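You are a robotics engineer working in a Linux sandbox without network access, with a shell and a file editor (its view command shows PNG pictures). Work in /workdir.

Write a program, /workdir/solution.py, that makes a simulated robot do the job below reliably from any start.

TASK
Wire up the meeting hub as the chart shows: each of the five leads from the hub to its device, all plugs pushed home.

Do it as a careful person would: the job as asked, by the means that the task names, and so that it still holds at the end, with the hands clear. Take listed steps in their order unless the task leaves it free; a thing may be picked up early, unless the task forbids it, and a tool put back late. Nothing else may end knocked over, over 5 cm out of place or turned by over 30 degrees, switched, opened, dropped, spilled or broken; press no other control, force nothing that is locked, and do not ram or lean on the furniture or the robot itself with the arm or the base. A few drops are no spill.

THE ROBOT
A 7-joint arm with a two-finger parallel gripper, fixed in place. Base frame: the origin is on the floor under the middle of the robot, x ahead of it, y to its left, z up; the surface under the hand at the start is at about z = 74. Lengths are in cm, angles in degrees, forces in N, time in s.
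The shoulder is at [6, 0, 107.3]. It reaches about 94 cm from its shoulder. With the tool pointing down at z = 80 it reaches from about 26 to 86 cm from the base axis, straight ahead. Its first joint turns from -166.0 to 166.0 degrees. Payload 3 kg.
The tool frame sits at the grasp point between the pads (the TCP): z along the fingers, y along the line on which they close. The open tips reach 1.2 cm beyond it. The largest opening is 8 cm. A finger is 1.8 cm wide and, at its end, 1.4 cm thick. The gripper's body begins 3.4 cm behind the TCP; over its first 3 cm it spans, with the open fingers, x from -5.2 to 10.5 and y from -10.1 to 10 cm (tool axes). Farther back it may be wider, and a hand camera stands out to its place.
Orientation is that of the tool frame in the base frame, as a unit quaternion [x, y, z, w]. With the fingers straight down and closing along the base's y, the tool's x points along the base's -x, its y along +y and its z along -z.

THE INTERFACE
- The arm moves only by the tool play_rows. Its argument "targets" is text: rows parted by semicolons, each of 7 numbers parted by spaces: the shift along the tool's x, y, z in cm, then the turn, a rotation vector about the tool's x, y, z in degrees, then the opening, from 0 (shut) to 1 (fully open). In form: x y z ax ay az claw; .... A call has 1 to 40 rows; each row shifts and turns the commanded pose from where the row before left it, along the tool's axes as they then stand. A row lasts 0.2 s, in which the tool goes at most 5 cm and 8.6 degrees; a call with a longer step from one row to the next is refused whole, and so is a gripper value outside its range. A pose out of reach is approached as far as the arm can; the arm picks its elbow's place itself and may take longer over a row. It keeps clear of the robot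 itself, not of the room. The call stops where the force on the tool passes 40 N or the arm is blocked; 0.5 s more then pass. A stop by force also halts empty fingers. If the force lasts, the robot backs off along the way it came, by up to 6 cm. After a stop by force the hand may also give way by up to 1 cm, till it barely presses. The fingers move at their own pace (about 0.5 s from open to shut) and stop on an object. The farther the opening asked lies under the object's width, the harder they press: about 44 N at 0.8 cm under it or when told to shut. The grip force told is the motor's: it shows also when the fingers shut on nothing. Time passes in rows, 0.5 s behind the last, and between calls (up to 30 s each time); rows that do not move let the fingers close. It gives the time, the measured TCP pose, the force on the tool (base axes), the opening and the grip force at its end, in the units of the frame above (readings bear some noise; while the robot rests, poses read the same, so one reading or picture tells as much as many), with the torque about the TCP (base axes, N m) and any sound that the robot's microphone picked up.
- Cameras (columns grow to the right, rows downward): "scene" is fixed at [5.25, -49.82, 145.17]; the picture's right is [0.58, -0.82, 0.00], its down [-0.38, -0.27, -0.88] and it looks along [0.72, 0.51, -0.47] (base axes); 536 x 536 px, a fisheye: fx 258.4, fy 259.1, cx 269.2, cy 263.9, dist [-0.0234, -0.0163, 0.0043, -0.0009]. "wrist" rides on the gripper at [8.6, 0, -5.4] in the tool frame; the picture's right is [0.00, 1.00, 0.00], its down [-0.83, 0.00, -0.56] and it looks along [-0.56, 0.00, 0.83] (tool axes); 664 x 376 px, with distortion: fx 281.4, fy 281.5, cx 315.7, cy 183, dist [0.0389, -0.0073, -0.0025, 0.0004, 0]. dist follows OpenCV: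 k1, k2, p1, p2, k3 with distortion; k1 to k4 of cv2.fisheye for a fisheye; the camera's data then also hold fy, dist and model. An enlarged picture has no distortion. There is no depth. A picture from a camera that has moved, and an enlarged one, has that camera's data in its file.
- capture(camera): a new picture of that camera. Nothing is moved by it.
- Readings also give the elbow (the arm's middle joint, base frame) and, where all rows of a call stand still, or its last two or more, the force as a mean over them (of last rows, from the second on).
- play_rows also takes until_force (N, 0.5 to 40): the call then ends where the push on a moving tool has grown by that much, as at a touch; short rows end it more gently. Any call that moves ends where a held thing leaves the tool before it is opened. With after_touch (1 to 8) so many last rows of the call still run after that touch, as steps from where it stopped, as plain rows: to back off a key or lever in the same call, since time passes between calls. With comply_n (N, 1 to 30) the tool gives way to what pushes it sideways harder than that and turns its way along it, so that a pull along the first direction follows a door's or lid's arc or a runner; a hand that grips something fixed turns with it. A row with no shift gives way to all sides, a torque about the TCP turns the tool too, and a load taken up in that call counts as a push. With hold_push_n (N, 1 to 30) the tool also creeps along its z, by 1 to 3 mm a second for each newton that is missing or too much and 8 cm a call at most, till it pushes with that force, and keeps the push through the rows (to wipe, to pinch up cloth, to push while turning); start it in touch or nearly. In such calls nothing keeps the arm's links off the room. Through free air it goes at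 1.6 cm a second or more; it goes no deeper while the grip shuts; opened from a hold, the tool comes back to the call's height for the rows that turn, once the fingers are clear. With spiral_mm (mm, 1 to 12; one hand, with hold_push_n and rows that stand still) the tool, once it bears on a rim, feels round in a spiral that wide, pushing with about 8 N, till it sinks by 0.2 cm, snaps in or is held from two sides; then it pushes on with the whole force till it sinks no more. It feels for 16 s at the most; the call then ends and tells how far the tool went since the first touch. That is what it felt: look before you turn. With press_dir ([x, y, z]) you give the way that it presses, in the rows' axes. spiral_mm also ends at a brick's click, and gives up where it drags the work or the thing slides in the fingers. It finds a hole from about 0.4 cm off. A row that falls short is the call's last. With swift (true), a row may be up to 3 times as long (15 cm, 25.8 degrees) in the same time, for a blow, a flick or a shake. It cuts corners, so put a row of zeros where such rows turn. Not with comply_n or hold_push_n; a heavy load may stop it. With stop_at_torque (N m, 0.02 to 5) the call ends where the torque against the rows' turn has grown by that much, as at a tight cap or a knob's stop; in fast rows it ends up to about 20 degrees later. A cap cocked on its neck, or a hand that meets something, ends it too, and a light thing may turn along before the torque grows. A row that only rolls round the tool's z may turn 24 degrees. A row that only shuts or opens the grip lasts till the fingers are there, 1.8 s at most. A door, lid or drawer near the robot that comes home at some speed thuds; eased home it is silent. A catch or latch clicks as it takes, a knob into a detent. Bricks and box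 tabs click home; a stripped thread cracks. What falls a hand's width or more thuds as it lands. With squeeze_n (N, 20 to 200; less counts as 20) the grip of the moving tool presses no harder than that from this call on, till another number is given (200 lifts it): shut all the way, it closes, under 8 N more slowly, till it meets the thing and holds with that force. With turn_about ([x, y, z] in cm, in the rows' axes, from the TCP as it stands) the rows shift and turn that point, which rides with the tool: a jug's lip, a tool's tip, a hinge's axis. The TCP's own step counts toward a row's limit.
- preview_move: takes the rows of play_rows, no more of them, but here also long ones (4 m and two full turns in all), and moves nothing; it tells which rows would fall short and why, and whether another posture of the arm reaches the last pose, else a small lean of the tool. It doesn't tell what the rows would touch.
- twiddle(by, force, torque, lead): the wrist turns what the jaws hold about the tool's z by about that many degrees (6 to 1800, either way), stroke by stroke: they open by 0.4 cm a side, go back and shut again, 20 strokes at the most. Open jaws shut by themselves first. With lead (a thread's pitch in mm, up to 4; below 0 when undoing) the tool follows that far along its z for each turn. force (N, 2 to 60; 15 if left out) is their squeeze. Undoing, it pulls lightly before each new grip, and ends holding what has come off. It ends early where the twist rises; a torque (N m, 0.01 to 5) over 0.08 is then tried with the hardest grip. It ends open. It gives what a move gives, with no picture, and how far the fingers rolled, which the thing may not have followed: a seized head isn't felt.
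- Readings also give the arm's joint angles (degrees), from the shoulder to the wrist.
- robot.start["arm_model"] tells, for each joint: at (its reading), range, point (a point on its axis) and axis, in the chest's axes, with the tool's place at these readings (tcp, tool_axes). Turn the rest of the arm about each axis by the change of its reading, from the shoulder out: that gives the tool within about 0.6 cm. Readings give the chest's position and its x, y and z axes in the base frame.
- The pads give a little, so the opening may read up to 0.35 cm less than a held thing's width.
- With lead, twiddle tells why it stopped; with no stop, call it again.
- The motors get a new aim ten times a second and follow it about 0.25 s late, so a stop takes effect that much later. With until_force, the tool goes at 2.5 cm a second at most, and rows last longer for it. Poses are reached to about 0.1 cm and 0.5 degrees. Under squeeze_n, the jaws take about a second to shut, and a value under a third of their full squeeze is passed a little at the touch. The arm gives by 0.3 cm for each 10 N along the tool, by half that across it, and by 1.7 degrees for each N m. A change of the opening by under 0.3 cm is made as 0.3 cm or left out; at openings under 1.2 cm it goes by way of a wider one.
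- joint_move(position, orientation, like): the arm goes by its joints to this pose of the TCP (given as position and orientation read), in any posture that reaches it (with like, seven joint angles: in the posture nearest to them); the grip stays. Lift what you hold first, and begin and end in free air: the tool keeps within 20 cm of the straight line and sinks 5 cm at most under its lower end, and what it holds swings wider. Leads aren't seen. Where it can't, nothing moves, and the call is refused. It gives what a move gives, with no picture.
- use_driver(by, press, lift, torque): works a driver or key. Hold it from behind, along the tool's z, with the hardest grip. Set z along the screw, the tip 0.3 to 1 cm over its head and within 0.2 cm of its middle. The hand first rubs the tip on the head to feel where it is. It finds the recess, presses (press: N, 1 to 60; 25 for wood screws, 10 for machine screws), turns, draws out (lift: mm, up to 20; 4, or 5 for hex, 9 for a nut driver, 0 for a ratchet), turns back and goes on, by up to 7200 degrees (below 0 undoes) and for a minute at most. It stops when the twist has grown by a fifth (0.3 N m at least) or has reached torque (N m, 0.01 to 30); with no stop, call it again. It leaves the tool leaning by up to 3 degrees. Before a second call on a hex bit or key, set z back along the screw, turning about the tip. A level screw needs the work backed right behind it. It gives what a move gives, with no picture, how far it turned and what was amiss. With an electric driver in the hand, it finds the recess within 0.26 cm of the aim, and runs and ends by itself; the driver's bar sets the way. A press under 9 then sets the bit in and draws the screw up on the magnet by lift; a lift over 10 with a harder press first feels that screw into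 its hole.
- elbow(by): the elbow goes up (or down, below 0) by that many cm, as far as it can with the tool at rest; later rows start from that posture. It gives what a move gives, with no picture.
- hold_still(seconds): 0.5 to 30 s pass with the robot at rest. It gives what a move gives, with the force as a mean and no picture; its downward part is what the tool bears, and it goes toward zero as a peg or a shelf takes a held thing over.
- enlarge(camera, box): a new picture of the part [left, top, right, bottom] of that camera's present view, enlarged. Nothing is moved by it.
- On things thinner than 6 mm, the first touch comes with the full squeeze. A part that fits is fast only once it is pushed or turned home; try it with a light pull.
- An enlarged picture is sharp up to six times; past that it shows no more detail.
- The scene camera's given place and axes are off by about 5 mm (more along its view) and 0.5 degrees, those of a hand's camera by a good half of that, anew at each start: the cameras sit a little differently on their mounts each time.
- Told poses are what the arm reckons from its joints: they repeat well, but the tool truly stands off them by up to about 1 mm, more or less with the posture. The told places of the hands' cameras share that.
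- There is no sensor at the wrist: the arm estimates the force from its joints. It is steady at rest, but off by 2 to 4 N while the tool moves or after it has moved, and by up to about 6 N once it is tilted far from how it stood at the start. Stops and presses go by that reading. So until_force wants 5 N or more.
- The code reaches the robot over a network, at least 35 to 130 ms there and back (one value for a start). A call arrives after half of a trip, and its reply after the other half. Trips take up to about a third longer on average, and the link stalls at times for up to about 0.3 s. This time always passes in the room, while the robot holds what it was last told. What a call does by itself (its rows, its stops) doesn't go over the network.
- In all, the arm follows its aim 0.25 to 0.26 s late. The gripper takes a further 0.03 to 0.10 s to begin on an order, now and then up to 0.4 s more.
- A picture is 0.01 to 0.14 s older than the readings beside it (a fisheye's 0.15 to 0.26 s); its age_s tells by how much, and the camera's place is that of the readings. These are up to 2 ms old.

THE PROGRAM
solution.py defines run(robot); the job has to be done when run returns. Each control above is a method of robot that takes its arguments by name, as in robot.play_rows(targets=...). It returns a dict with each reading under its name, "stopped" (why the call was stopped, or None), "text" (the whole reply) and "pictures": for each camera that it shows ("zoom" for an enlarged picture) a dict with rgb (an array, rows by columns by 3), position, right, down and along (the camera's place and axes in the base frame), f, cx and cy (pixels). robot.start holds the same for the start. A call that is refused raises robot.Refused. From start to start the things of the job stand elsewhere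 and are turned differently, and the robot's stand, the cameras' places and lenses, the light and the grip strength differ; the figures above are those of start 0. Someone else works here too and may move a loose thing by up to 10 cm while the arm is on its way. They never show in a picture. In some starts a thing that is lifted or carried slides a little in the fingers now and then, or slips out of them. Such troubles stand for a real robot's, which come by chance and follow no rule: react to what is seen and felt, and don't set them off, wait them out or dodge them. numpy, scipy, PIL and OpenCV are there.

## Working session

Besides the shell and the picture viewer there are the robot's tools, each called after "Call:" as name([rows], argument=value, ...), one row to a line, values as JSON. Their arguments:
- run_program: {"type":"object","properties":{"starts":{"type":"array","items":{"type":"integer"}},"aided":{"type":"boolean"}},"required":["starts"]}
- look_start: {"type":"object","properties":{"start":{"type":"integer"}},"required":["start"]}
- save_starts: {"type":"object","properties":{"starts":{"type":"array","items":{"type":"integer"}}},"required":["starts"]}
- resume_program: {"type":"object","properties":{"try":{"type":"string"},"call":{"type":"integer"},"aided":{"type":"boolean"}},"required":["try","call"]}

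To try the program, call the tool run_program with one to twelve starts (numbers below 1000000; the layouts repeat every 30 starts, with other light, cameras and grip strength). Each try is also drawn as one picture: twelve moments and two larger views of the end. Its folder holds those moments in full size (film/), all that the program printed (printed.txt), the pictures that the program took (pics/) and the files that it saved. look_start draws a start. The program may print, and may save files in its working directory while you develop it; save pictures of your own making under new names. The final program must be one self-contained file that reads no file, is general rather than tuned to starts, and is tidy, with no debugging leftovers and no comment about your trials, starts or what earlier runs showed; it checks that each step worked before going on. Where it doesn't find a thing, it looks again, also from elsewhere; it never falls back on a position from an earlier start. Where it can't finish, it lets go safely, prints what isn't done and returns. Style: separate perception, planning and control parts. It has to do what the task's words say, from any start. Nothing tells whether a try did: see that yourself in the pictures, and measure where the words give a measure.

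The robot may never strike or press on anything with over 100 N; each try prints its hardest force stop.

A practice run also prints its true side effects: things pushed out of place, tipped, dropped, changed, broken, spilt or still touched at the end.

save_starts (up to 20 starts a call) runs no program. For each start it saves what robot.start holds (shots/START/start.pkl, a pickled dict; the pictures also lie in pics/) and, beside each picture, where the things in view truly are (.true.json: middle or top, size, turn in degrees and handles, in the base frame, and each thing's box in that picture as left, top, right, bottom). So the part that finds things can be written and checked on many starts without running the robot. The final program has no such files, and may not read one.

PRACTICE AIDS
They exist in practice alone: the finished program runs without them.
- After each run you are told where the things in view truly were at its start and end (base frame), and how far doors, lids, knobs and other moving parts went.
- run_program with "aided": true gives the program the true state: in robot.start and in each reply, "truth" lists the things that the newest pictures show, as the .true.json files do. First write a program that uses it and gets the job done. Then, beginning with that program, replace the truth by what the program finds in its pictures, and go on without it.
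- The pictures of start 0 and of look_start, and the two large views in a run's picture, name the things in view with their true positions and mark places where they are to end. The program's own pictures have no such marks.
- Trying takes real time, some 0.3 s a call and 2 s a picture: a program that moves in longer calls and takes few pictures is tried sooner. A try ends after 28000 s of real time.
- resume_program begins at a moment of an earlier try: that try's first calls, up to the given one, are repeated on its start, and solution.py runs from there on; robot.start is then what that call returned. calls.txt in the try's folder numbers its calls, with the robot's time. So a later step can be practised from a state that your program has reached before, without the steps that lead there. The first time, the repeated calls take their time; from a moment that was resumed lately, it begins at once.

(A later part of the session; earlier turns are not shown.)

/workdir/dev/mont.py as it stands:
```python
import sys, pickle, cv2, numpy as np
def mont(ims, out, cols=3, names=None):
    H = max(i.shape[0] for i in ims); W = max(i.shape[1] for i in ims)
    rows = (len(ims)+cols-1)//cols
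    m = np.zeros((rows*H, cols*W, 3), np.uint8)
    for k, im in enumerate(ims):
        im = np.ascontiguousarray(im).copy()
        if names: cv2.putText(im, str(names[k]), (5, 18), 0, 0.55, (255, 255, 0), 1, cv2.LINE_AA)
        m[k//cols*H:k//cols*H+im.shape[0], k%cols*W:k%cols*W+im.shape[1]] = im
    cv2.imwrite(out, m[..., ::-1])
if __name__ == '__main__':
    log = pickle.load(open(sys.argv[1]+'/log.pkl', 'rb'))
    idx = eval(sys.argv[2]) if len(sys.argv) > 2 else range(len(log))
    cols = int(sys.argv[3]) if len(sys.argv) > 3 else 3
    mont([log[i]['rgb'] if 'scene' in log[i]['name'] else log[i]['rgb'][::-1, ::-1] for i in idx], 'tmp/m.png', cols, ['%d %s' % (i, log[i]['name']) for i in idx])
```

Call:
run_program(starts=[12000,12001,12002,12003,12007,12012,12014,12017,12020,12022,12026,12028])

```text
start 12000: the program ran to its end; ended at 943 s after 575 calls; force stops 0; side effects: none; picture: runs/033_start12000/film.png
truly, at the start (base frame, cm): green lead middle [42.4, 36.7, 74.3]; green plug middle [56.7, 42.0, 74.6], turned -91.0 degrees; green plug middle [56.4, 31.0, 74.6], turned -91.0 degrees; red lead middle [47.8, 48.8, 74.3]; red plug middle [60.0, 57.6, 74.6], turned -74.0 degrees; red plug middle [63.0, 47.0, 74.6], turned -76.0 degrees; orange lead middle [37.1, 14.2, 74.3]; orange plug middle [51.0, 20.3, 74.6], turned -88.0 degrees; orange plug middle [51.5, 9.3, 74.6], turned -88.0 degrees; white lead middle [43.9, 29.2, 74.2]; white plug middle [56.7, 36.8, 74.5], turned -81.0 degrees; white plug middle [58.4, 26.0, 74.5], turned -81.0 degrees; yellow lead middle [36.8, -6.7, 74.3]; yellow plug middle [49.9, 1.0, 74.6], turned -81.0 degrees; yellow plug middle [51.6, -9.9, 74.6], turned -81.0 degrees
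truly, at the end (base frame, cm): green lead middle [49.5, 42.9, 75.3]; green plug middle [61.9, 57.5, 77.2], turned -90.0 degrees; green plug middle [61.9, 28.8, 77.2], turned -90.0 degrees; red lead middle [48.2, 33.8, 75.4]; red plug middle [61.9, 42.5, 77.2], turned -90.0 degrees; red plug middle [61.9, 24.4, 77.2], turned -90.0 degrees; orange lead middle [48.3, 10.7, 75.2]; orange plug middle [61.9, 20.0, 77.2], turned -90.0 degrees; orange plug middle [61.9, 0.5, 77.2], turned -90.0 degrees; white lead middle [49.0, 2.7, 75.4]; white plug middle [61.6, 15.6, 77.2], turned -90.0 degrees; white plug middle [61.6, -10.0, 77.2], turned -90.0 degrees; yellow lead middle [50.2, -5.1, 75.5]; yellow plug middle [61.8, 11.2, 77.2], turned -90.0 degrees; yellow plug middle [61.8, -21.2, 77.2], turned -91.0 degrees; sticky note pad middle [83.2, -19.0, 74.5], turned -86.0 degrees
All ten plugs are home.

start 12001: the program ran to its end; ended at 814 s after 540 calls; force stops 0; side effects: none; picture: runs/033_start12001/film.png
truly, at the start (base frame, cm): green lead middle [50.5, 31.9, 74.3]; green plug middle [65.4, 29.0, 74.6], turned -122.0 degrees; green plug middle [59.6, 19.7, 74.6], turned -122.0 degrees; red lead middle [42.3, 40.6, 74.3]; red plug middle [57.1, 44.1, 74.6], turned -98.0 degrees; red plug middle [55.5, 33.2, 74.6], turned -98.0 degrees; orange lead middle [44.2, -14.6, 74.3]; orange plug middle [56.4, -5.6, 74.6], turned -75.0 degrees; orange plug middle [59.3, -16.2, 74.6], turned -75.0 degrees; white lead middle [50.4, 11.4, 74.2]; white plug middle [65.3, 10.7, 74.5], turned -114.0 degrees; white plug middle [60.8, 0.7, 74.5], turned -114.0 degrees; yellow lead middle [43.7, -18.3, 74.4]; yellow plug middle [57.2, -11.4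, 74.6], turned -85.0 degrees; yellow plug middle [58.2, -22.4, 74.6], turned -85.0 degrees
truly, at the end (base frame, cm): green lead middle [54.7, 26.9, 75.4]; green plug middle [66.9, 42.5, 77.2], turned -90.0 degrees; green plug middle [66.9, 13.8, 77.2], turned -90.0 degrees; red lead middle [53.8, 21.2, 75.4]; red plug middle [66.9, 27.5, 77.2], turned -90.0 degrees; red plug middle [66.9, 9.4, 77.2], turned -90.0 degrees; orange lead middle [53.5, -5.9, 75.1]; orange plug middle [66.9, 5.0, 77.2], turned -90.0 degrees; orange plug middle [66.9, -14.5, 77.2], turned -90.0 degrees; white lead middle [54.1, -11.9, 75.4]; white plug middle [66.6, 0.6, 77.2], turned -90.0 degrees; white plug middle [66.6, -25.0, 77.2], turned -90.0 degrees; yellow lead middle [55.2, -20.2, 75.4]; yellow plug middle [66.8, -3.8, 77.2], turned -90.0 degrees; yellow plug middle [66.8, -36.2, 77.2], turned -90.0 degrees; sticky note pad middle [88.2, -34.0, 74.5], turned -86.0 degrees
All ten plugs are home.

start 12002: the program ran to its end; ended at 853 s after 566 calls; force stops 0; side effects: none; picture: runs/033_start12002/film.png
truly, at the start (base frame, cm): green lead middle [49.0, 11.5, 74.3]; green plug middle [63.0, 17.4, 74.6], turned -88.0 degrees; green plug middle [63.2, 6.4, 74.6], turned -89.0 degrees; red plug middle [53.3, 21.8, 74.6], turned -117.0 degrees; orange lead middle [37.0, -7.5, 74.1]; orange plug middle [48.7, 2.1, 74.6], turned -72.0 degrees; orange plug middle [52.1, -8.4, 74.6], turned -72.0 degrees; white lead middle [51.6, 17.9, 74.2]; white plug middle [66.1, 21.2, 74.5], turned -99.0 degrees; white plug middle [64.4, 10.4, 74.5], turned -99.0 degrees; yellow lead middle [44.3, -29.2, 74.3]; yellow plug middle [57.7, -22.3,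 74.6], turned -84.0 degrees; yellow plug middle [58.8, -33.3, 74.6], turned -84.0 degrees
truly, at the end (base frame, cm): green lead middle [54.5, 28.2, 75.3]; green plug middle [66.9, 13.8, 77.2], turned -90.0 degrees; red lead middle [55.3, 13.6, 75.4]; red plug middle [66.9, 9.4, 77.2], turned -89.0 degrees; orange lead middle [53.4, -5.1, 75.2]; orange plug middle [66.9, 5.0, 77.2], turned -90.0 degrees; orange plug middle [66.9, -14.5, 77.2], turned -90.0 degrees; white lead middle [55.3, -8.9, 75.6]; white plug middle [66.6, 0.6, 77.2], turned -90.0 degrees; white plug middle [66.6, -25.0, 77.2], turned -90.0 degrees; yellow lead middle [55.2, -20.0, 75.3]; yellow plug middle [66.8, -3.9, 77.2], turned -90.0 degrees; yellow plug middle [66.8, -36.2, 77.2], turned -90.0 degrees; sticky note pad middle [88.2, -34.0, 74.5], turned -86.0 degrees; sticky note pad middle [88.2, -45.0, 74.5], turned -97.0 degrees; sticky note pad middle [98.2, -34.0, 74.5], turned -93.0 degrees
All ten plugs are home.

start 12003: the program ran to its end; ended at 784 s after 510 calls; force stops 0; side effects: none; picture: runs/033_start12003/film.png
truly, at the start (base frame, cm): green lead middle [16.9, 45.9, 74.3]; green plug middle [26.2, 57.8, 74.6], turned -57.0 degrees; green plug middle [32.4, 47.6, 74.6], turned -59.0 degrees; red lead middle [1.0, 62.9, 74.3]; red plug middle [5.1, 77.5, 74.6], turned -37.0 degrees; red plug middle [13.8, 70.9, 74.6], turned -37.0 degrees; orange lead middle [38.4, 33.0, 74.3]; orange plug middle [45.6, 46.3, 74.6], turned -50.0 degrees; orange plug middle [52.7, 38.0, 74.6], turned -50.0 degrees; white lead middle [24.8, 35.8, 74.3]; white plug middle [26.7, 49.6, 74.5], turned -39.0 degrees; white plug middle [38.0, 45.0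, 74.5], turned -34.0 degrees; yellow lead middle [44.1, 12.7, 74.2]; yellow plug middle [49.3, 26.9, 74.6], turned -42.0 degrees; yellow plug middle [57.5, 19.6, 74.6], turned -41.0 degrees
truly, at the end (base frame, cm): green lead middle [15.6, 61.5, 75.3]; green plug middle [13.7, 80.9, 77.2], turned -45.0 degrees; green plug middle [34.0, 60.6, 77.2], turned -45.0 degrees; red lead middle [19.5, 57.0, 75.3]; red plug middle [24.3, 70.3, 77.2], turned -45.0 degrees; red plug middle [37.1, 57.5, 77.2], turned -45.0 degrees; orange lead middle [38.0, 37.6, 75.2]; orange plug middle [40.2, 54.4, 77.2], turned -45.0 degrees; orange plug middle [54.0, 40.6, 77.2], turned -45.0 degrees; white lead middle [43.2, 33.1, 75.3]; white plug middle [43.2, 51.1, 77.2], turned -45.0 degrees; white plug middle [61.3, 33.0, 77.2], turned -45.0 degrees; yellow lead middle [49.7, 28.4, 75.5]; yellow plug middle [46.4, 48.1, 77.2], turned -45.0 degrees; yellow plug middle [69.3, 25.2, 77.2], turned -45.0 degrees; sticky note pad middle [82.9, 41.9, 74.5], turned -41.0 degrees
All ten plugs are home.

start 12007: the program ran to its end; ended at 743 s after 509 calls; force stops 1, the hardest at 48 N; side effects: none; picture: runs/033_start12007/film.png
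truly, at the start (base frame, cm): green lead middle [45.2, 39.8, 74.3]; green plug middle [59.8, 43.8, 74.6], turned -96.0 degrees; green plug middle [58.6, 32.9, 74.6], turned -96.0 degrees; red lead middle [38.1, 46.4, 74.3]; red plug middle [52.4, 51.3, 74.6], turned -92.0 degrees; red plug middle [51.9, 40.3, 74.6], turned -93.0 degrees; orange lead middle [41.2, 16.7, 74.3]; orange plug middle [56.0, 20.6, 74.6], turned -98.0 degrees; orange plug middle [54.5, 9.8, 74.6], turned -99.0 degrees; white lead middle [45.7, 26.4, 74.3]; white plug middle [60.7, 26.5, 74.5], turned -112.0 degrees; white plug middle [56.5, 16.2, 74.5], turned -108.0 degrees; yellow lead middle [39.5, 4.0, 74.3]; yellow plug middle [54.3, 1.0, 74.6], turned -119.0 degrees; yellow plug middle [48.4, -7.9, 74.6], turned -125.0 degrees
truly, at the end (base frame, cm): green lead middle [54.4, 43.3, 75.4]; green plug middle [66.9, 57.5, 77.2], turned -90.0 degrees; green plug middle [66.9, 28.8, 77.2], turned -90.0 degrees; red lead middle [53.3, 32.8, 75.2]; red plug middle [66.9, 42.5, 77.2], turned -90.0 degrees; red plug middle [66.9, 24.4, 77.2], turned -90.0 degrees; orange lead middle [53.3, 10.8, 75.4]; orange plug middle [66.9, 20.0, 77.2], turned -90.0 degrees; orange plug middle [66.9, 0.5, 77.1], turned -90.0 degrees; white lead middle [54.0, 2.8, 75.4]; white plug middle [66.6, 15.6, 77.2], turned -90.0 degrees; white plug middle [66.6, -10.0, 77.2], turned -90.0 degrees; yellow lead middle [55.2, -5.2, 75.3]; yellow plug middle [66.8, 11.2, 77.2], turned -90.0 degrees; yellow plug middle [66.8, -21.2, 77.2], turned -91.0 degrees; sticky note pad middle [88.2, -19.0, 74.5], turned -86.0 degrees
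All ten plugs are home.

start 12012: the program ran to its end; ended at 841 s after 564 calls; force stops 0; side effects: none; picture: runs/033_start12012/film.png
truly, at the start (base frame, cm): green lead middle [16.0, 56.6, 74.3]; green plug middle [29.2, 64.2, 74.6], turned -81.0 degrees; green plug middle [30.8, 53.3, 74.6], turned -81.0 degrees; red lead middle [5.4, 71.6, 74.3]; red plug middle [16.6, 81.8, 74.6], turned -69.0 degrees; red plug middle [20.6, 71.5, 74.6], turned -69.0 degrees; orange lead middle [38.4, 34.8, 74.3]; orange plug middle [43.4, 49.0, 74.6], turned -44.0 degrees; orange plug middle [51.8, 41.9, 74.6], turned -41.0 degrees; white lead middle [31.3, 42.1, 74.3]; white plug middle [40.3, 54.6, 74.5], turned -55.0 degrees; white plug middle [45.6, 44.4, 74.5], turned -54.0 degrees; yellow lead middle [51.9, 21.6, 74.3]; yellow plug middle [65.1, 28.9, 74.6], turned -82.0 degrees; yellow plug middle [66.6, 18.0, 74.6], turned -82.0 degrees
truly, at the end (base frame, cm): green lead middle [22.3, 61.8, 75.3]; green plug middle [20.8, 80.9, 77.2], turned -45.0 degrees; green plug middle [41.1, 60.6, 77.2], turned -45.0 degrees; red lead middle [27.8, 54.5, 75.4]; red plug middle [31.4, 70.3, 77.2], turned -45.0 degrees; red plug middle [44.2, 57.5, 77.2], turned -45.0 degrees; orange lead middle [45.0, 37.6, 75.2]; orange plug middle [47.3, 54.4, 77.2], turned -45.0 degrees; orange plug middle [61.1, 40.6, 77.2], turned -45.0 degrees; white lead middle [50.1, 33.4, 75.5]; white plug middle [50.2, 51.1, 77.2], turned -45.0 degrees; white plug middle [68.3, 33.0, 77.2], turned -45.0 degrees; yellow lead middle [56.8, 28.4, 75.4]; yellow plug middle [53.5, 48.1, 77.2], turned -45.0 degrees; yellow plug middle [76.4, 25.2, 77.2],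 turned -45.0 degrees; sticky note pad middle [89.9, 41.9, 74.5], turned -41.0 degrees
All ten plugs are home.

start 12014: the program ran to its end; ended at 801 s after 549 calls; force stops 0; side effects: none; picture: runs/033_start12014/film.png
truly, at the start (base frame, cm): green lead middle [22.6, 47.8, 74.3]; green plug middle [36.4, 53.9, 74.6], turned -45.0 degrees; red lead middle [-2.5, 59.3, 74.2]; orange lead middle [45.5, 32.2, 74.3]; orange plug middle [50.8, 46.4, 74.6], turned -44.0 degrees; orange plug middle [59.0, 39.0, 74.6], turned -42.0 degrees; white lead middle [32.0, 38.0, 74.3]; white plug middle [42.5, 48.5, 74.5], turned -67.0 degrees; white plug middle [47.1, 38.0, 74.5], turned -68.0 degrees; yellow lead middle [50.0, 13.1, 74.3]; yellow plug middle [55.8, 27.0, 74.6], turned -44.0 degrees; yellow plug middle [63.7, 19.4, 74.6], turned -44.0 degrees
truly, at the end (base frame, cm): green lead middle [15.2, 61.8, 75.4]; red lead middle [20.7, 54.7, 75.3]; orange lead middle [41.4, 36.0, 75.2]; orange plug middle [54.0, 40.6, 77.2], turned -45.0 degrees; white lead middle [43.3, 33.1, 75.2]; white plug middle [43.2, 51.1, 77.2], turned -45.0 degrees; white plug middle [61.3, 33.0, 77.2], turned -45.0 degrees; yellow lead middle [48.6, 30.9, 75.7]; yellow plug middle [46.4, 48.1, 77.2], turned -45.0 degrees; yellow plug middle [69.3, 25.2, 77.2], turned -46.0 degrees; sticky note pad middle [82.9, 41.9, 74.5], turned -41.0 degrees; sticky note pad middle [90.7, 34.1, 74.5], turned -52.0 degrees; sticky note pad middle [89.9, 48.9, 74.5], turned -48.0 degrees; sticky note pad middle [97.7, 41.2, 74.5], turned -39.0 degrees
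All ten plugs are home.

start 12017: the program ran to its end; ended at 788 s after 546 calls; force stops 0; side effects: none; picture: runs/033_start12017/film.png
truly, at the start (base frame, cm): green lead middle [16.7, 61.7, 74.3]; green plug middle [21.5, 76.1, 74.6], turned -40.0 degrees; green plug middle [30.0, 69.1, 74.6], turned -40.0 degrees; red lead middle [-4.1, 48.6, 74.0]; red plug middle [-2.8, 63.7, 74.6], turned -26.0 degrees; red plug middle [7.1, 58.8, 74.6], turned -26.0 degrees; orange lead middle [32.9, 24.7, 74.3]; orange plug middle [39.0, 38.6, 74.6], turned -44.0 degrees; orange plug middle [46.9, 30.9, 74.6], turned -44.0 degrees; white lead middle [23.5, 33.6, 74.2]; white plug middle [26.5, 48.2, 74.5], turned -33.0 degrees; white plug middle [35.7, 42.2, 74.5], turned -33.0 degrees; yellow lead middle [33.8, 16.8, 74.3]; yellow plug middle [40.6, 30.2, 74.6], turned -48.0 degrees; yellow plug middle [47.9, 22.0, 74.6], turned -48.0 degrees; wiring chart middle [56.0, 70.4, 87.3], turned -45.0 degrees
truly, at the end (base frame, cm): green lead middle [11.5, 58.5, 75.3]; green plug middle [10.2, 77.4, 77.2], turned -45.0 degrees; green plug middle [30.5, 57.1, 77.2], turned -45.0 degrees; red lead middle [17.9, 50.3, 75.4]; red plug middle [20.8, 66.7, 77.2], turned -45.0 degrees; red plug middle [33.6, 54.0, 77.2], turned -45.0 degrees; orange lead middle [35.7, 33.2, 75.3]; orange plug middle [36.7, 50.8, 77.2], turned -45.0 degrees; orange plug middle [50.5, 37.1, 77.2], turned -45.0 degrees; white lead middle [39.0, 30.4, 75.5]; white plug middle [39.6, 47.6, 77.2], turned -45.0 degrees; white plug middle [57.7, 29.4, 77.2], turned -46.0 degrees; yellow lead middle [46.3, 24.9, 75.2]; yellow plug middle [42.9, 44.6, 77.2],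 turned -45.0 degrees; yellow plug middle [65.8, 21.7, 77.2], turned -45.0 degrees; sticky note pad middle [79.3, 38.3, 74.5], turned -41.0 degrees
All ten plugs are home.

start 12020: the program ran to its end; ended at 818 s after 541 calls; force stops 0; side effects: none; picture: runs/033_start12020/film.png
truly, at the start (base frame, cm): green lead middle [15.3, 37.1, 74.1]; green plug middle [14.3, 53.3, 74.6], turned -14.0 degrees; green plug middle [26.8, 46.8, 74.6], turned -25.0 degrees; red lead middle [14.1, 51.3, 74.4]; red plug middle [12.5, 66.6, 74.6], turned -13.0 degrees; red plug middle [23.1, 63.3, 74.6], turned -16.0 degrees; orange lead middle [42.6, 26.7, 74.3]; orange plug middle [44.3, 41.7, 74.6], turned -27.0 degrees; orange plug middle [54.0, 36.6, 74.6], turned -27.0 degrees; white lead middle [23.0, 44.4, 74.3]; white plug middle [35.1, 53.1, 74.5], turned -75.0 degrees; white plug middle [37.9, 42.5, 74.5], turned -73.0 degrees; yellow lead middle [66.0, 20.5, 74.3]
truly, at the end (base frame, cm): green lead middle [16.2, 61.2, 75.4]; green plug middle [13.7, 80.9, 77.2], turned -45.0 degrees; green plug middle [34.0, 60.6, 77.2], turned -45.0 degrees; red lead middle [20.2, 55.8, 75.3]; red plug middle [24.3, 70.3, 77.2], turned -45.0 degrees; red plug middle [37.1, 57.5, 77.2], turned -45.0 degrees; orange lead middle [39.4, 36.7, 75.3]; orange plug middle [40.2, 54.4, 77.2], turned -45.0 degrees; orange plug middle [54.0, 40.6, 77.2], turned -45.0 degrees; white lead middle [42.8, 33.6, 75.5]; white plug middle [43.2, 51.1, 77.2], turned -44.0 degrees; white plug middle [61.2, 33.0, 77.2], turned -46.0 degrees; yellow lead middle [49.7, 28.4, 75.6]; yellow plug middle [46.4, 48.1, 77.2], turned -45.0 degrees; yellow plug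 middle [69.3, 25.2, 77.2], turned -45.0 degrees; sticky note pad middle [82.9, 41.9, 74.5], turned -41.0 degrees
All ten plugs are home.

start 12022: the program ran to its end; ended at 1013 s after 671 calls; force stops 1, the hardest at 75 N; side effects: none; picture: runs/033_start12022/film.png
truly, at the start (base frame, cm): green lead middle [10.6, 51.8, 74.3]; green plug middle [16.7, 65.6, 74.6], turned -45.0 degrees; green plug middle [24.5, 57.9, 74.6], turned -45.0 degrees; red lead middle [7.7, 58.8, 74.3]; red plug middle [16.3, 71.3, 74.6], turned -56.0 degrees; red plug middle [22.5, 62.2, 74.6], turned -56.0 degrees; orange lead middle [47.2, 31.3, 74.3]; orange plug middle [50.2, 44.7, 74.6], turned -28.0 degrees; white lead middle [28.1, 36.3, 74.2]; white plug middle [29.0, 51.2, 74.5], turned -25.0 degrees; white plug middle [39.0, 46.5, 74.5], turned -25.0 degrees; yellow lead middle [31.4, 12.5, 74.0]; yellow plug middle [39.2, 25.5, 74.6], turned -52.0 degrees; yellow plug middle [45.9, 16.7, 74.6], turned -52.0 degrees
truly, at the end (base frame, cm): green lead middle [12.4, 57.8, 75.4]; green plug middle [30.5, 57.1, 77.2], turned -45.0 degrees; red lead middle [16.5, 52.6, 75.3]; red plug middle [20.8, 66.8, 77.2], turned -45.0 degrees; red plug middle [33.6, 54.0, 77.2], turned -45.0 degrees; orange lead middle [34.8, 34.3, 75.4]; orange plug middle [36.7, 50.8, 77.2], turned -45.0 degrees; orange plug middle [50.5, 37.1, 77.2], turned -45.0 degrees; white lead middle [39.6, 31.1, 76.1]; white plug middle [39.6, 47.6, 77.2], turned -45.0 degrees; white plug middle [57.7, 29.4, 77.2], turned -45.0 degrees; yellow lead middle [46.1, 25.0, 75.3]; yellow plug middle [42.9, 44.6, 77.2], turned -45.0 degrees; yellow plug middle [65.8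, 21.7, 77.2], turned -46.0 degrees; sticky note pad middle [79.3, 38.3, 74.5], turned -41.0 degrees; sticky note pad middle [87.1, 30.5, 74.5], turned -52.0 degrees
Trouble with the yellow lead at the hub: the fingers closed to 2.31 cm, not on what was meant
Trouble with the yellow lead at the hub: the plug is not seen to sit straight in the fingers
All ten plugs are home.

start 12026: the program ran to its end; ended at 895 s after 579 calls; force stops 0; side effects: none; picture: runs/033_start12026/film.png
truly, at the start (base frame, cm): green lead middle [28.2, 38.4, 74.3]; green plug middle [32.3, 52.9, 74.6], turned -34.0 degrees; green plug middle [41.2, 46.4, 74.6], turned -38.0 degrees; red lead middle [24.4, 61.0, 74.3]; red plug middle [28.4, 75.6, 74.6], turned -36.0 degrees; red plug middle [37.3, 69.1, 74.6], turned -36.0 degrees; orange lead middle [51.4, 22.3, 74.3]; orange plug middle [50.2, 37.3, 74.6], turned -17.0 degrees; orange plug middle [60.7, 34.2, 74.6], turned -17.0 degrees; white lead middle [30.2, 47.4, 74.3]; white plug middle [30.0, 62.5, 74.5], turned -18.0 degrees; white plug middle [40.7, 58.0, 74.5], turned -23.0 degrees; yellow lead middle [46.6, 11.4, 73.9]; yellow plug middle [54.1, 24.4, 74.6], turned -51.0 degrees; yellow plug middle [61.1, 15.8, 74.6], turned -50.0 degrees
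truly, at the end (base frame, cm): green lead middle [22.0, 62.0, 75.4]; green plug middle [20.8, 80.9, 77.2], turned -45.0 degrees; green plug middle [41.1, 60.6, 77.2], turned -45.0 degrees; red lead middle [27.9, 54.5, 75.3]; red plug middle [31.4, 70.3, 77.2], turned -45.0 degrees; red plug middle [44.2, 57.5, 77.2], turned -45.0 degrees; orange lead middle [47.5, 36.3, 75.1]; orange plug middle [47.3, 54.4, 77.2], turned -45.0 degrees; orange plug middle [61.1, 40.6, 77.2], turned -45.0 degrees; white lead middle [49.6, 34.2, 75.3]; white plug middle [50.2, 51.1, 77.2], turned -45.0 degrees; white plug middle [68.3, 33.0, 77.2], turned -45.0 degrees; yellow lead middle [56.6, 28.5, 75.5]; yellow plug middle [53.5, 48.1, 77.2], turned -45.0 degrees; yellow plug middle [76.4, 25.2, 77.2], turned -45.0 degrees; sticky note pad middle [89.9, 41.9, 74.5], turned -41.0 degrees
All ten plugs are home.

start 12028: the program ran to its end; ended at 885 s after 601 calls; force stops 0; side effects: none; picture: runs/033_start12028/film.png
truly, at the start (base frame, cm): green lead middle [57.3, 27.5, 74.3]; green plug middle [71.5, 32.7, 74.6], turned -91.0 degrees; green plug middle [71.3, 21.7, 74.6], turned -91.0 degrees; red lead middle [39.0, 34.1, 74.2]; red plug middle [51.4, 42.7, 74.6], turned -76.0 degrees; red plug middle [54.0, 32.1, 74.6], turned -77.0 degrees; orange lead middle [49.8, -12.3, 74.5]; orange plug middle [62.3, -3.5, 74.6], turned -75.0 degrees; orange plug middle [64.7, -14.2, 74.6], turned -78.0 degrees; white lead middle [46.8, 7.9, 74.2]; white plug middle [61.0, 12.5, 74.5], turned -94.0 degrees; white plug middle [60.3, 1.5, 74.5], turned -94.0 degrees; yellow lead middle [42.2, -11.3, 74.3]; yellow plug middle [57.4, -11.3,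 74.6], turned -113.0 degrees; yellow plug middle [53.1, -21.8, 74.7], turned -116.0 degrees
truly, at the end (base frame, cm): green lead middle [54.5, 27.7, 75.4]; green plug middle [66.9, 42.5, 77.2], turned -90.0 degrees; green plug middle [66.9, 13.8, 77.2], turned -90.0 degrees; red lead middle [53.2, 18.8, 75.4]; red plug middle [66.9, 27.5, 77.2], turned -90.0 degrees; red plug middle [66.9, 9.4, 77.2], turned -90.0 degrees; orange lead middle [53.8, -7.0, 75.1]; orange plug middle [66.9, 5.0, 77.2], turned -90.0 degrees; orange plug middle [66.9, -14.5, 77.2], turned -90.0 degrees; white lead middle [53.9, -12.1, 75.3]; white plug middle [66.6, 0.6, 77.2], turned -90.0 degrees; white plug middle [66.6, -24.9, 77.2], turned -94.0 degrees; yellow lead middle [55.4, -19.6, 75.2]; yellow plug middle [66.8, -3.8, 77.2], turned -90.0 degrees; yellow plug middle [66.8, -36.2, 77.2], turned -90.0 degrees; sticky note pad middle [88.2, -34.0, 74.5], turned -86.0 degrees
Trouble with the yellow lead at its device: stopped in row 3: the force on the tool changed by as much as was asked
All ten plugs are home.
```

```bash
cd /workdir; cat dev/last2.py; cat dev/v1.py; cat dev/v2.py; ls runs/033_start12022; grep -n -i "stop\|force" runs/033_start12022/calls.txt runs/033_start12007/calls.txt | head; cat runs/033_start12022/printed.txt; cat src/f_control.py
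```

```text
# last2.py start first last scale left right: cropped survey maps
from lib import *
ims=[];names=[]
r=Run(sys.argv[1]); sc=float(sys.argv[4]); a,b=int(sys.argv[5]),int(sys.argv[6])
for l in [l for l in r.notes if ' END ' in l][int(sys.argv[2]):int(sys.argv[3])]:
    c=int(l[1:].split()[0]); t=r.table(c); im=np.ascontiguousarray(draw_map(t)); p = np.array(nums(l.split('[')[2])[:3])
    cv2.circle(im, tuple(map(int,map_px(t,p))), 30, (255,0,255), 2)
    ims.append(cv2.resize(im[:,a:b],None,fx=sc,fy=sc,interpolation=cv2.INTER_AREA)); names.append('%d'%c)
mont(ims,'/workdir/tmp/m.png',int(1750/((b-a)*sc)),names)
# v1.py rundir "numbers" cols scale : pictures by file number, with call and time
import sys,glob,os,cv2,numpy as np
from mont import mont
d=sorted(glob.glob('/workdir/runs/*_start'+sys.argv[1]))[-1]
files=sorted(glob.glob(d+'/pics/*.png'),key=lambda f:int(os.path.basename(f).split('_')[0]))[2:]
calls=[l.split() for l in open(d+'/calls.txt') if l.split()[-1] in('capture','enlarge')]
if len(sys.argv)<3: print(len(files),len(calls),' '.join('%d:%s'%(i,c[0]) for i,c in enumerate(calls[:260]) if c[-1]=='enlarge' and calls[i-1][-1]=='capture')); sys.exit()
idx=list(eval(sys.argv[2])); h=int(sys.argv[4]); ims=[]
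for i in idx:
    im=cv2.imread(files[i])[::-1,::-1,::-1]; k=h/max(im.shape[:2]); ims.append(cv2.resize(im,None,fx=k,fy=k,interpolation=cv2.INTER_AREA))
mont(ims,'/workdir/tmp/m.png',int(sys.argv[3]),['%d c%s %ss'%(i,*calls[i][:2]) for i in idx])
# v2.py start twin "rounds" scale : survey maps of a run without notes; twin is a recorded run of that layout
from lib import *
d=rundir(sys.argv[1]); twin=Run(sorted(glob.glob('/workdir/runs/0[12]*_start%s'%sys.argv[2]))[0]); sc=float(sys.argv[4])
files=sorted(glob.glob(d+'/pics/*.png'),key=lambda f:int(os.path.basename(f).split('_')[0]))[2:]
calls=[l.split() for l in open(d+'/calls.txt') if l.split()[-1] in('capture','enlarge')]
close=[i for i,c in enumerate(calls) if c[-1]=='enlarge' and all(k[-1]=='capture' for k in calls[i-4:i]) and i>5]
def view(i):
    p=json.load(open(files[i][:-3]+'json')); p['rgb']=np.ascontiguousarray(cv2.imread(files[i])[...,::-1]); v=View.of(p); return replace(v,camera=twin.bench.inverse()@v.camera)
if __name__=='__main__':
    ims=[];names=[]
    for k in eval(sys.argv[3]):
        if k>=len(close): break
        i=close[k]; t=TableMap(-60,63,[])
        for n in range(i-5,i): t.add(view(n))
        v=view(i); p=v.hit([np.array(v.rgb.shape[1::-1])/2],0*Z,Z)[0]+X
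        im=np.ascontiguousarray(draw_map(t)); cv2.circle(im,tuple(map(int,map_px(t,p))),30,(255,0,255),2)
        ims.append(cv2.resize(im[:,150:1080],None,fx=sc,fy=sc,interpolation=cv2.INTER_AREA)); names.append('c'+calls[i][0])
    mont(ims,'/workdir/tmp/m.png',int(1700/(930*sc)),names)
calls.txt
film
film.png
pics
printed.txt
solution.py
Trouble with the yellow lead at the hub: the fingers closed to 2.31 cm, not on what was meant
Trouble with the yellow lead at the hub: the plug is not seen to sit straight in the fingers
All ten plugs are home.

# ======================================================================================
# Control
# ======================================================================================

class Arm:
    """Moves the robot and takes its pictures, in the bench frame."""

    FULL_OPENING = 8.0
    ROW_TURN = 7.5
    ROWS_A_CALL = 40
    CORD_PULL = 8

    def __init__(self, robot):
        self.robot = robot
        self.reading = robot.start
        self.bench = Pose()             # the bench frame in the base frame
        self.mount = Pose()             # the true camera in the told camera's axes
        self.aim = self.pose            # the commanded pose
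        self.opening = self.width       # the commanded opening
        self.sounds = []
        self.linkage = Linkage(robot.start)
        self.lens = View.of(robot.start["pictures"]["wrist"])
        self.told_camera = self.pose.inverse() @ self.lens.camera
        self.move_bench(Pose(TABLE_Z * Z))

    @property
    def pose(self):
        return self.bench.inverse() @ Pose(
            np.array(self.reading["position"], float),
            Rotation.from_quat(self.reading["orientation"]).as_matrix())

    @property
    def joints(self):
        return np.array(self.reading["joint angles"], float)

    @property
    def width(self):
        return float(self.reading["gripper_width"])

    @property
    def force(self):
        return np.array(self.reading["wrist_force"], float) @ self.bench.axes

    @property
    def camera_on_tool(self):
        return self.told_camera @ self.mount

    def move_bench(self, pose):
        """Make `pose`, given in the present bench frame, the new bench frame."""
        self.bench, self.aim = self.bench @ pose, pose.inverse() @ self.aim
        self.linkage.chest = pose.inverse() @ self.linkage.chest

    def look(self, at=None):
        """A picture from the hand camera; enlarged on the points `at` if there are any."""
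        if at is None:
            picture = self._call("capture", camera="wrist")["pictures"]["wrist"]
        else:
            pixels = replace(self.lens, camera=self.pose @ self.camera_on_tool).project(at)
            size = np.array(self.lens.rgb.shape[1::-1])
            low = np.clip(pixels.min(axis=0), 0, size - 40)
            high = np.clip(pixels.max(axis=0), low + 40, size)
            picture = self._call("enlarge", camera="wrist",
                                 box=[int(v) for v in (*low, *high)])["pictures"]["zoom"]
        view = View.of(picture)
        return replace(view, camera=self.bench.inverse() @ view.camera @ self.mount)

    def _rows(self, way, step):
        rows, pose = [], self.aim
        for goal in way:
            spin = Rotation.from_matrix(pose.axes.T @ goal.axes).as_rotvec(degrees=True)
            count = max(1, int(np.ceil(max(np.linalg.norm(goal.at - pose.at) / step,
                                           np.linalg.norm(spin) / self.ROW_TURN))))
            shift = (goal.at - pose.at) / count
            for _ in range(count):
                rows.append([*(shift @ pose.axes), *(spin / count)])
                pose = pose @ small_pose(rows[-1])
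        return rows, pose

    def _text(self, rows):
        claw = float(np.clip(self.opening / self.FULL_OPENING, 0, 1))
        return "; ".join(" ".join(f"{v:.4f}" for v in (*row, claw)) for row in rows)

    def _call(self, control, **arguments):
        try:
            return getattr(self.robot, control)(**arguments)
        except self.robot.Refused as refusal:
            raise Trouble(f"{control} was refused: {refusal}") from refusal

    def _drive(self, control, **arguments):
        self.reading = self._call(control, **arguments)
        self.sounds += [line for line in self.reading["text"].splitlines()
                        if line.startswith("heard")]

    def play(self, way, step=4.0, rest=0, **options):
        """Go through poses, `step` cm a row, then `rest` rows. Tells why it stopped, or None."""
        rows, end = self._rows(way, step)
        rows += [[0.0] * 6] * rest
        for first in range(0, len(rows), self.ROWS_A_CALL):
            self._drive("play_rows", targets=self._text(rows[first:first + self.ROWS_A_CALL]),
                        **options)
            if self.reading["stopped"]:
                self.aim = self.pose
                return self.reading["stopped"]
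        self.aim = end
        return None

    def _arrive(self, goal):
        stopped = self.reading["stopped"]
        if stopped or np.linalg.norm(self.pose.at - goal.at) > 0.8:
            self.aim = self.pose
            why = stopped.split(";")[0] if stopped else "a pose was not reached"
            raise (Caught if "force" in why else Trouble)(why)
        self.aim = goal

    def move(self, *way, step=4.0, rest=1, **options):
        """Go straight through poses in free air; raises Trouble if the last isn't reached."""
        self.play(way, step, rest, **options)
        self._arrive(way[-1])

    def can_reach(self, goal, onward=()):
        return self.linkage.route(self.joints, goal, onward) is not None

    def travel(self, goal, onward=()):
        """Go by the joints to a pose in free air, from which the way `onward` is to be open."""
        route = self.linkage.route(self.joints, goal, onward)
        if route is None:
            raise Trouble("a place is out of reach")
        for joints in route:
            aim = goal if joints is route[-1] else self.linkage.pose(joints)
            pose = self.bench @ aim
            try:
                self._drive("joint_move", position=pose.at.tolist(), like=joints.tolist(),
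                            orientation=Rotation.from_matrix(pose.axes).as_quat().tolist())
            except Trouble:
                note('refused', joints.round())
                self.play([aim], rest=1, until_force=self.CORD_PULL)
            self._arrive(aim)

    def carry(self, goal):
        """Take a plug along the row till it is before a pose, slowly enough to stop when its
        cord catches."""
        self.travel(upright(self.aim))
        self.move(upright(goal), until_force=self.CORD_PULL)

    def settle(self, goal):
        """Go to a pose nearby and take out what the servos leave."""
        self.move(goal, step=1.5)
        for _ in range(2):
            miss = goal.at - self.pose.at
            if np.linalg.norm(miss) < 0.07:
                break
            self.move(self.aim.shifted(0.8 * miss))

    def grip(self, opening, **options):
        self.opening = opening
        self.play([], rest=3, **options)
```

View /workdir/runs/033_start12022/film.png

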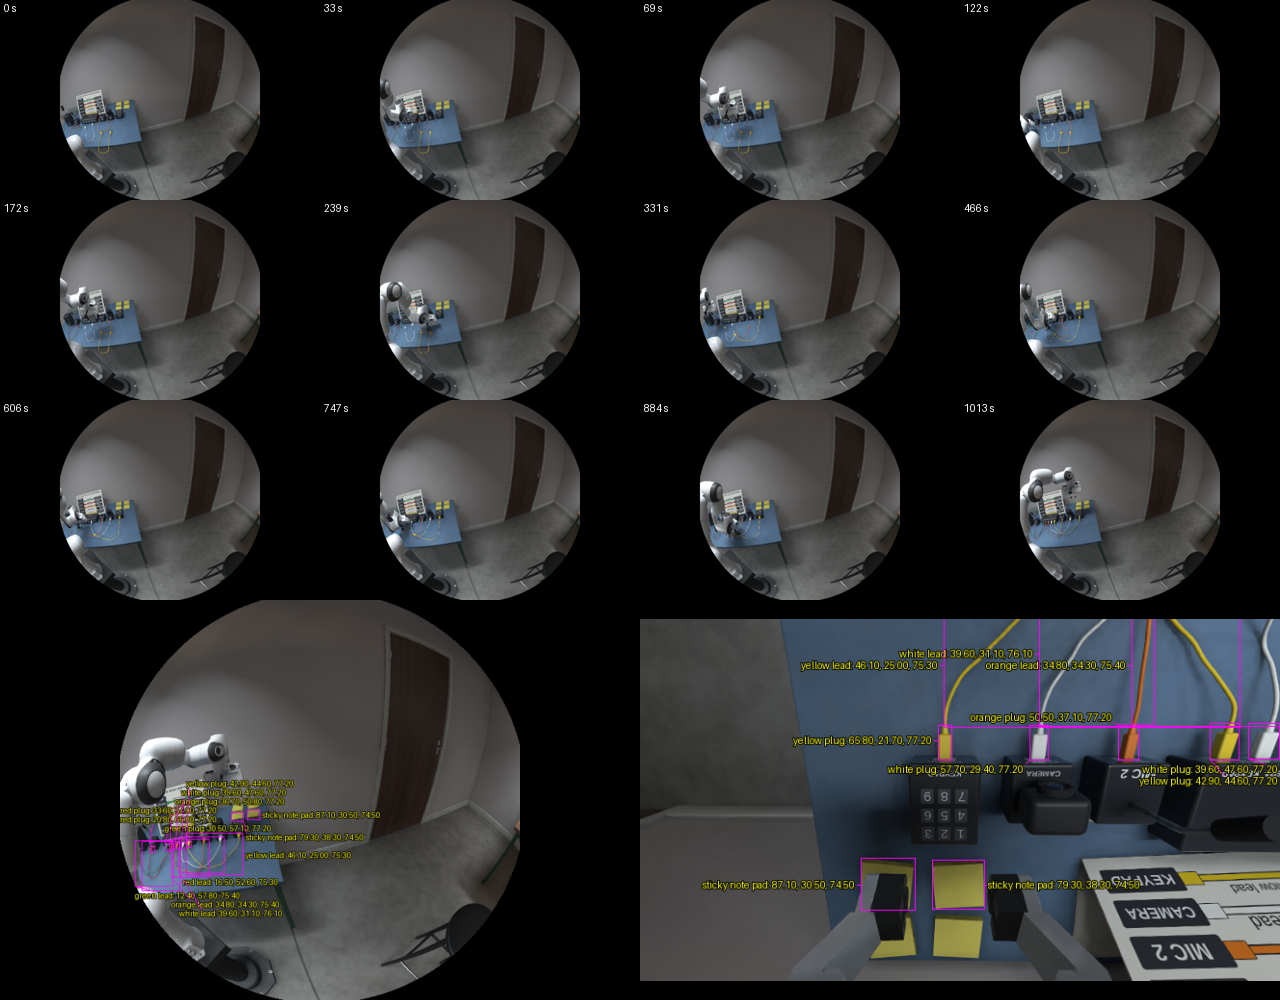

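```bash
cd /workdir/dev; python v1.py 12022; ls -d ../runs/0[12]*_start*22 | head; python v2.py 12022 6022 "range(6,16)" 0.6; awk '{printf "%s:%s:%s ", $1,$2,substr($4,1,1)}' ../runs/033_start12022/calls.txt | tr ' ' '\n' | sed -n 480,640p | tr '\n' ' '
```

```text
168 168 28:58 34:72 40:98 49:143 55:169 61:198 70:235 76:263 85:302 94:345 103:386 112:428 121:468 130:512 136:537 145:577 154:614
../runs/025_start3022
../runs/029_start6022
480:723.5:j 481:724.5:j 482:725.5:j 483:734.4:p 484:734.5:e 485:735.8:j 486:737.1:j 487:737.1:e 488:737.2:e 489:741.8:p 490:742.7:p 491:745.0:p 492:746.2:p 493:747.3:p 494:748.5:p 495:749.7:p 496:750.6:p 497:752.4:p 498:754.8:p 499:756.4:p 500:758.3:j 501:760.0:j 502:760.0:c 503:762.0:j 504:762.1:c 505:764.5:j 506:764.6:c 507:766.4:j 508:766.5:c 509:768.1:j 510:768.2:c 511:770.5:j 512:770.6:e 513:773.8:j 514:775.5:j 515:777.1:p 516:779.9:p 517:781.0:p 518:781.9:p 519:783.2:p 520:794.5:p 521:796.0:p 522:797.2:j 523:801.6:j 524:802.5:j 525:803.6:j 526:805.5:j 527:805.5:c 528:807.5:j 529:807.6:c 530:809.5:j 531:809.6:c 532:811.1:j 533:811.2:c 534:813.3:j 535:813.4:c 536:815.5:j 537:815.5:e 538:818.0:j 539:819.7:j 540:821.1:p 541:823.8:p 542:825.0:p 543:826.4:p 544:829.7:p 545:830.7:j 546:831.7:j 547:832.9:j 548:838.9:p 549:839.1:e 550:840.5:j 551:841.7:j 552:841.8:e 553:841.9:e 554:846.4:p 555:847.4:p 556:849.5:p 557:850.7:p 558:851.9:p 559:853.0:p 560:854.2:p 561:855.1:p 562:856.5:p 563:858.8:p 564:860.4:p 565:861.9:j 566:863.3:j 567:863.4:c 568:865.4:j 569:865.4:c 570:867.0:j 571:867.0:c 572:869.0:j 573:869.0:c 574:870.9:j 575:870.9:c 576:873.8:j 577:873.8:e 578:876.4:j 579:878.8:j 580:880.2:p 581:882.9:p 582:884.1:p 583:885.7:p 584:890.6:p 585:891.8:j 586:893.1:j 587:894.9:j 588:898.0:p 589:898.1:e 590:899.4:j 591:899.5:e 592:899.5:e 593:901.7:p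 594:903.0:j 595:903.9:p 596:905.3:j 597:910.4:p 598:911.7:p 599:913.1:p 600:924.2:p 601:925.8:p 602:928.1:j 603:928.2:c 604:930.4:j 605:930.5:c 606:932.3:j 607:932.3:c 608:933.9:j 609:933.9:c 610:935.9:j 611:936.0:c 612:938.2:j 613:940.4:j 614:940.4:e 615:943.0:j 616:944.2:j 617:945.5:j 618:947.3:j 619:948.2:j 620:950.1:p 621:952.9:p 622:954.1:p 623:955.7:p 624:957.7:p 625:959.1:p 626:962.3:p 627:963.3:j 628:964.3:j 629:965.6:j 630:966.9:p 631:966.9:e 632:968.8:j 633:968.8:e 634:968.9:e 635:973.4:p 636:974.4:p 637:976.4:p 638:977.5:p 639:978.7:p 640:979.9:p 
```

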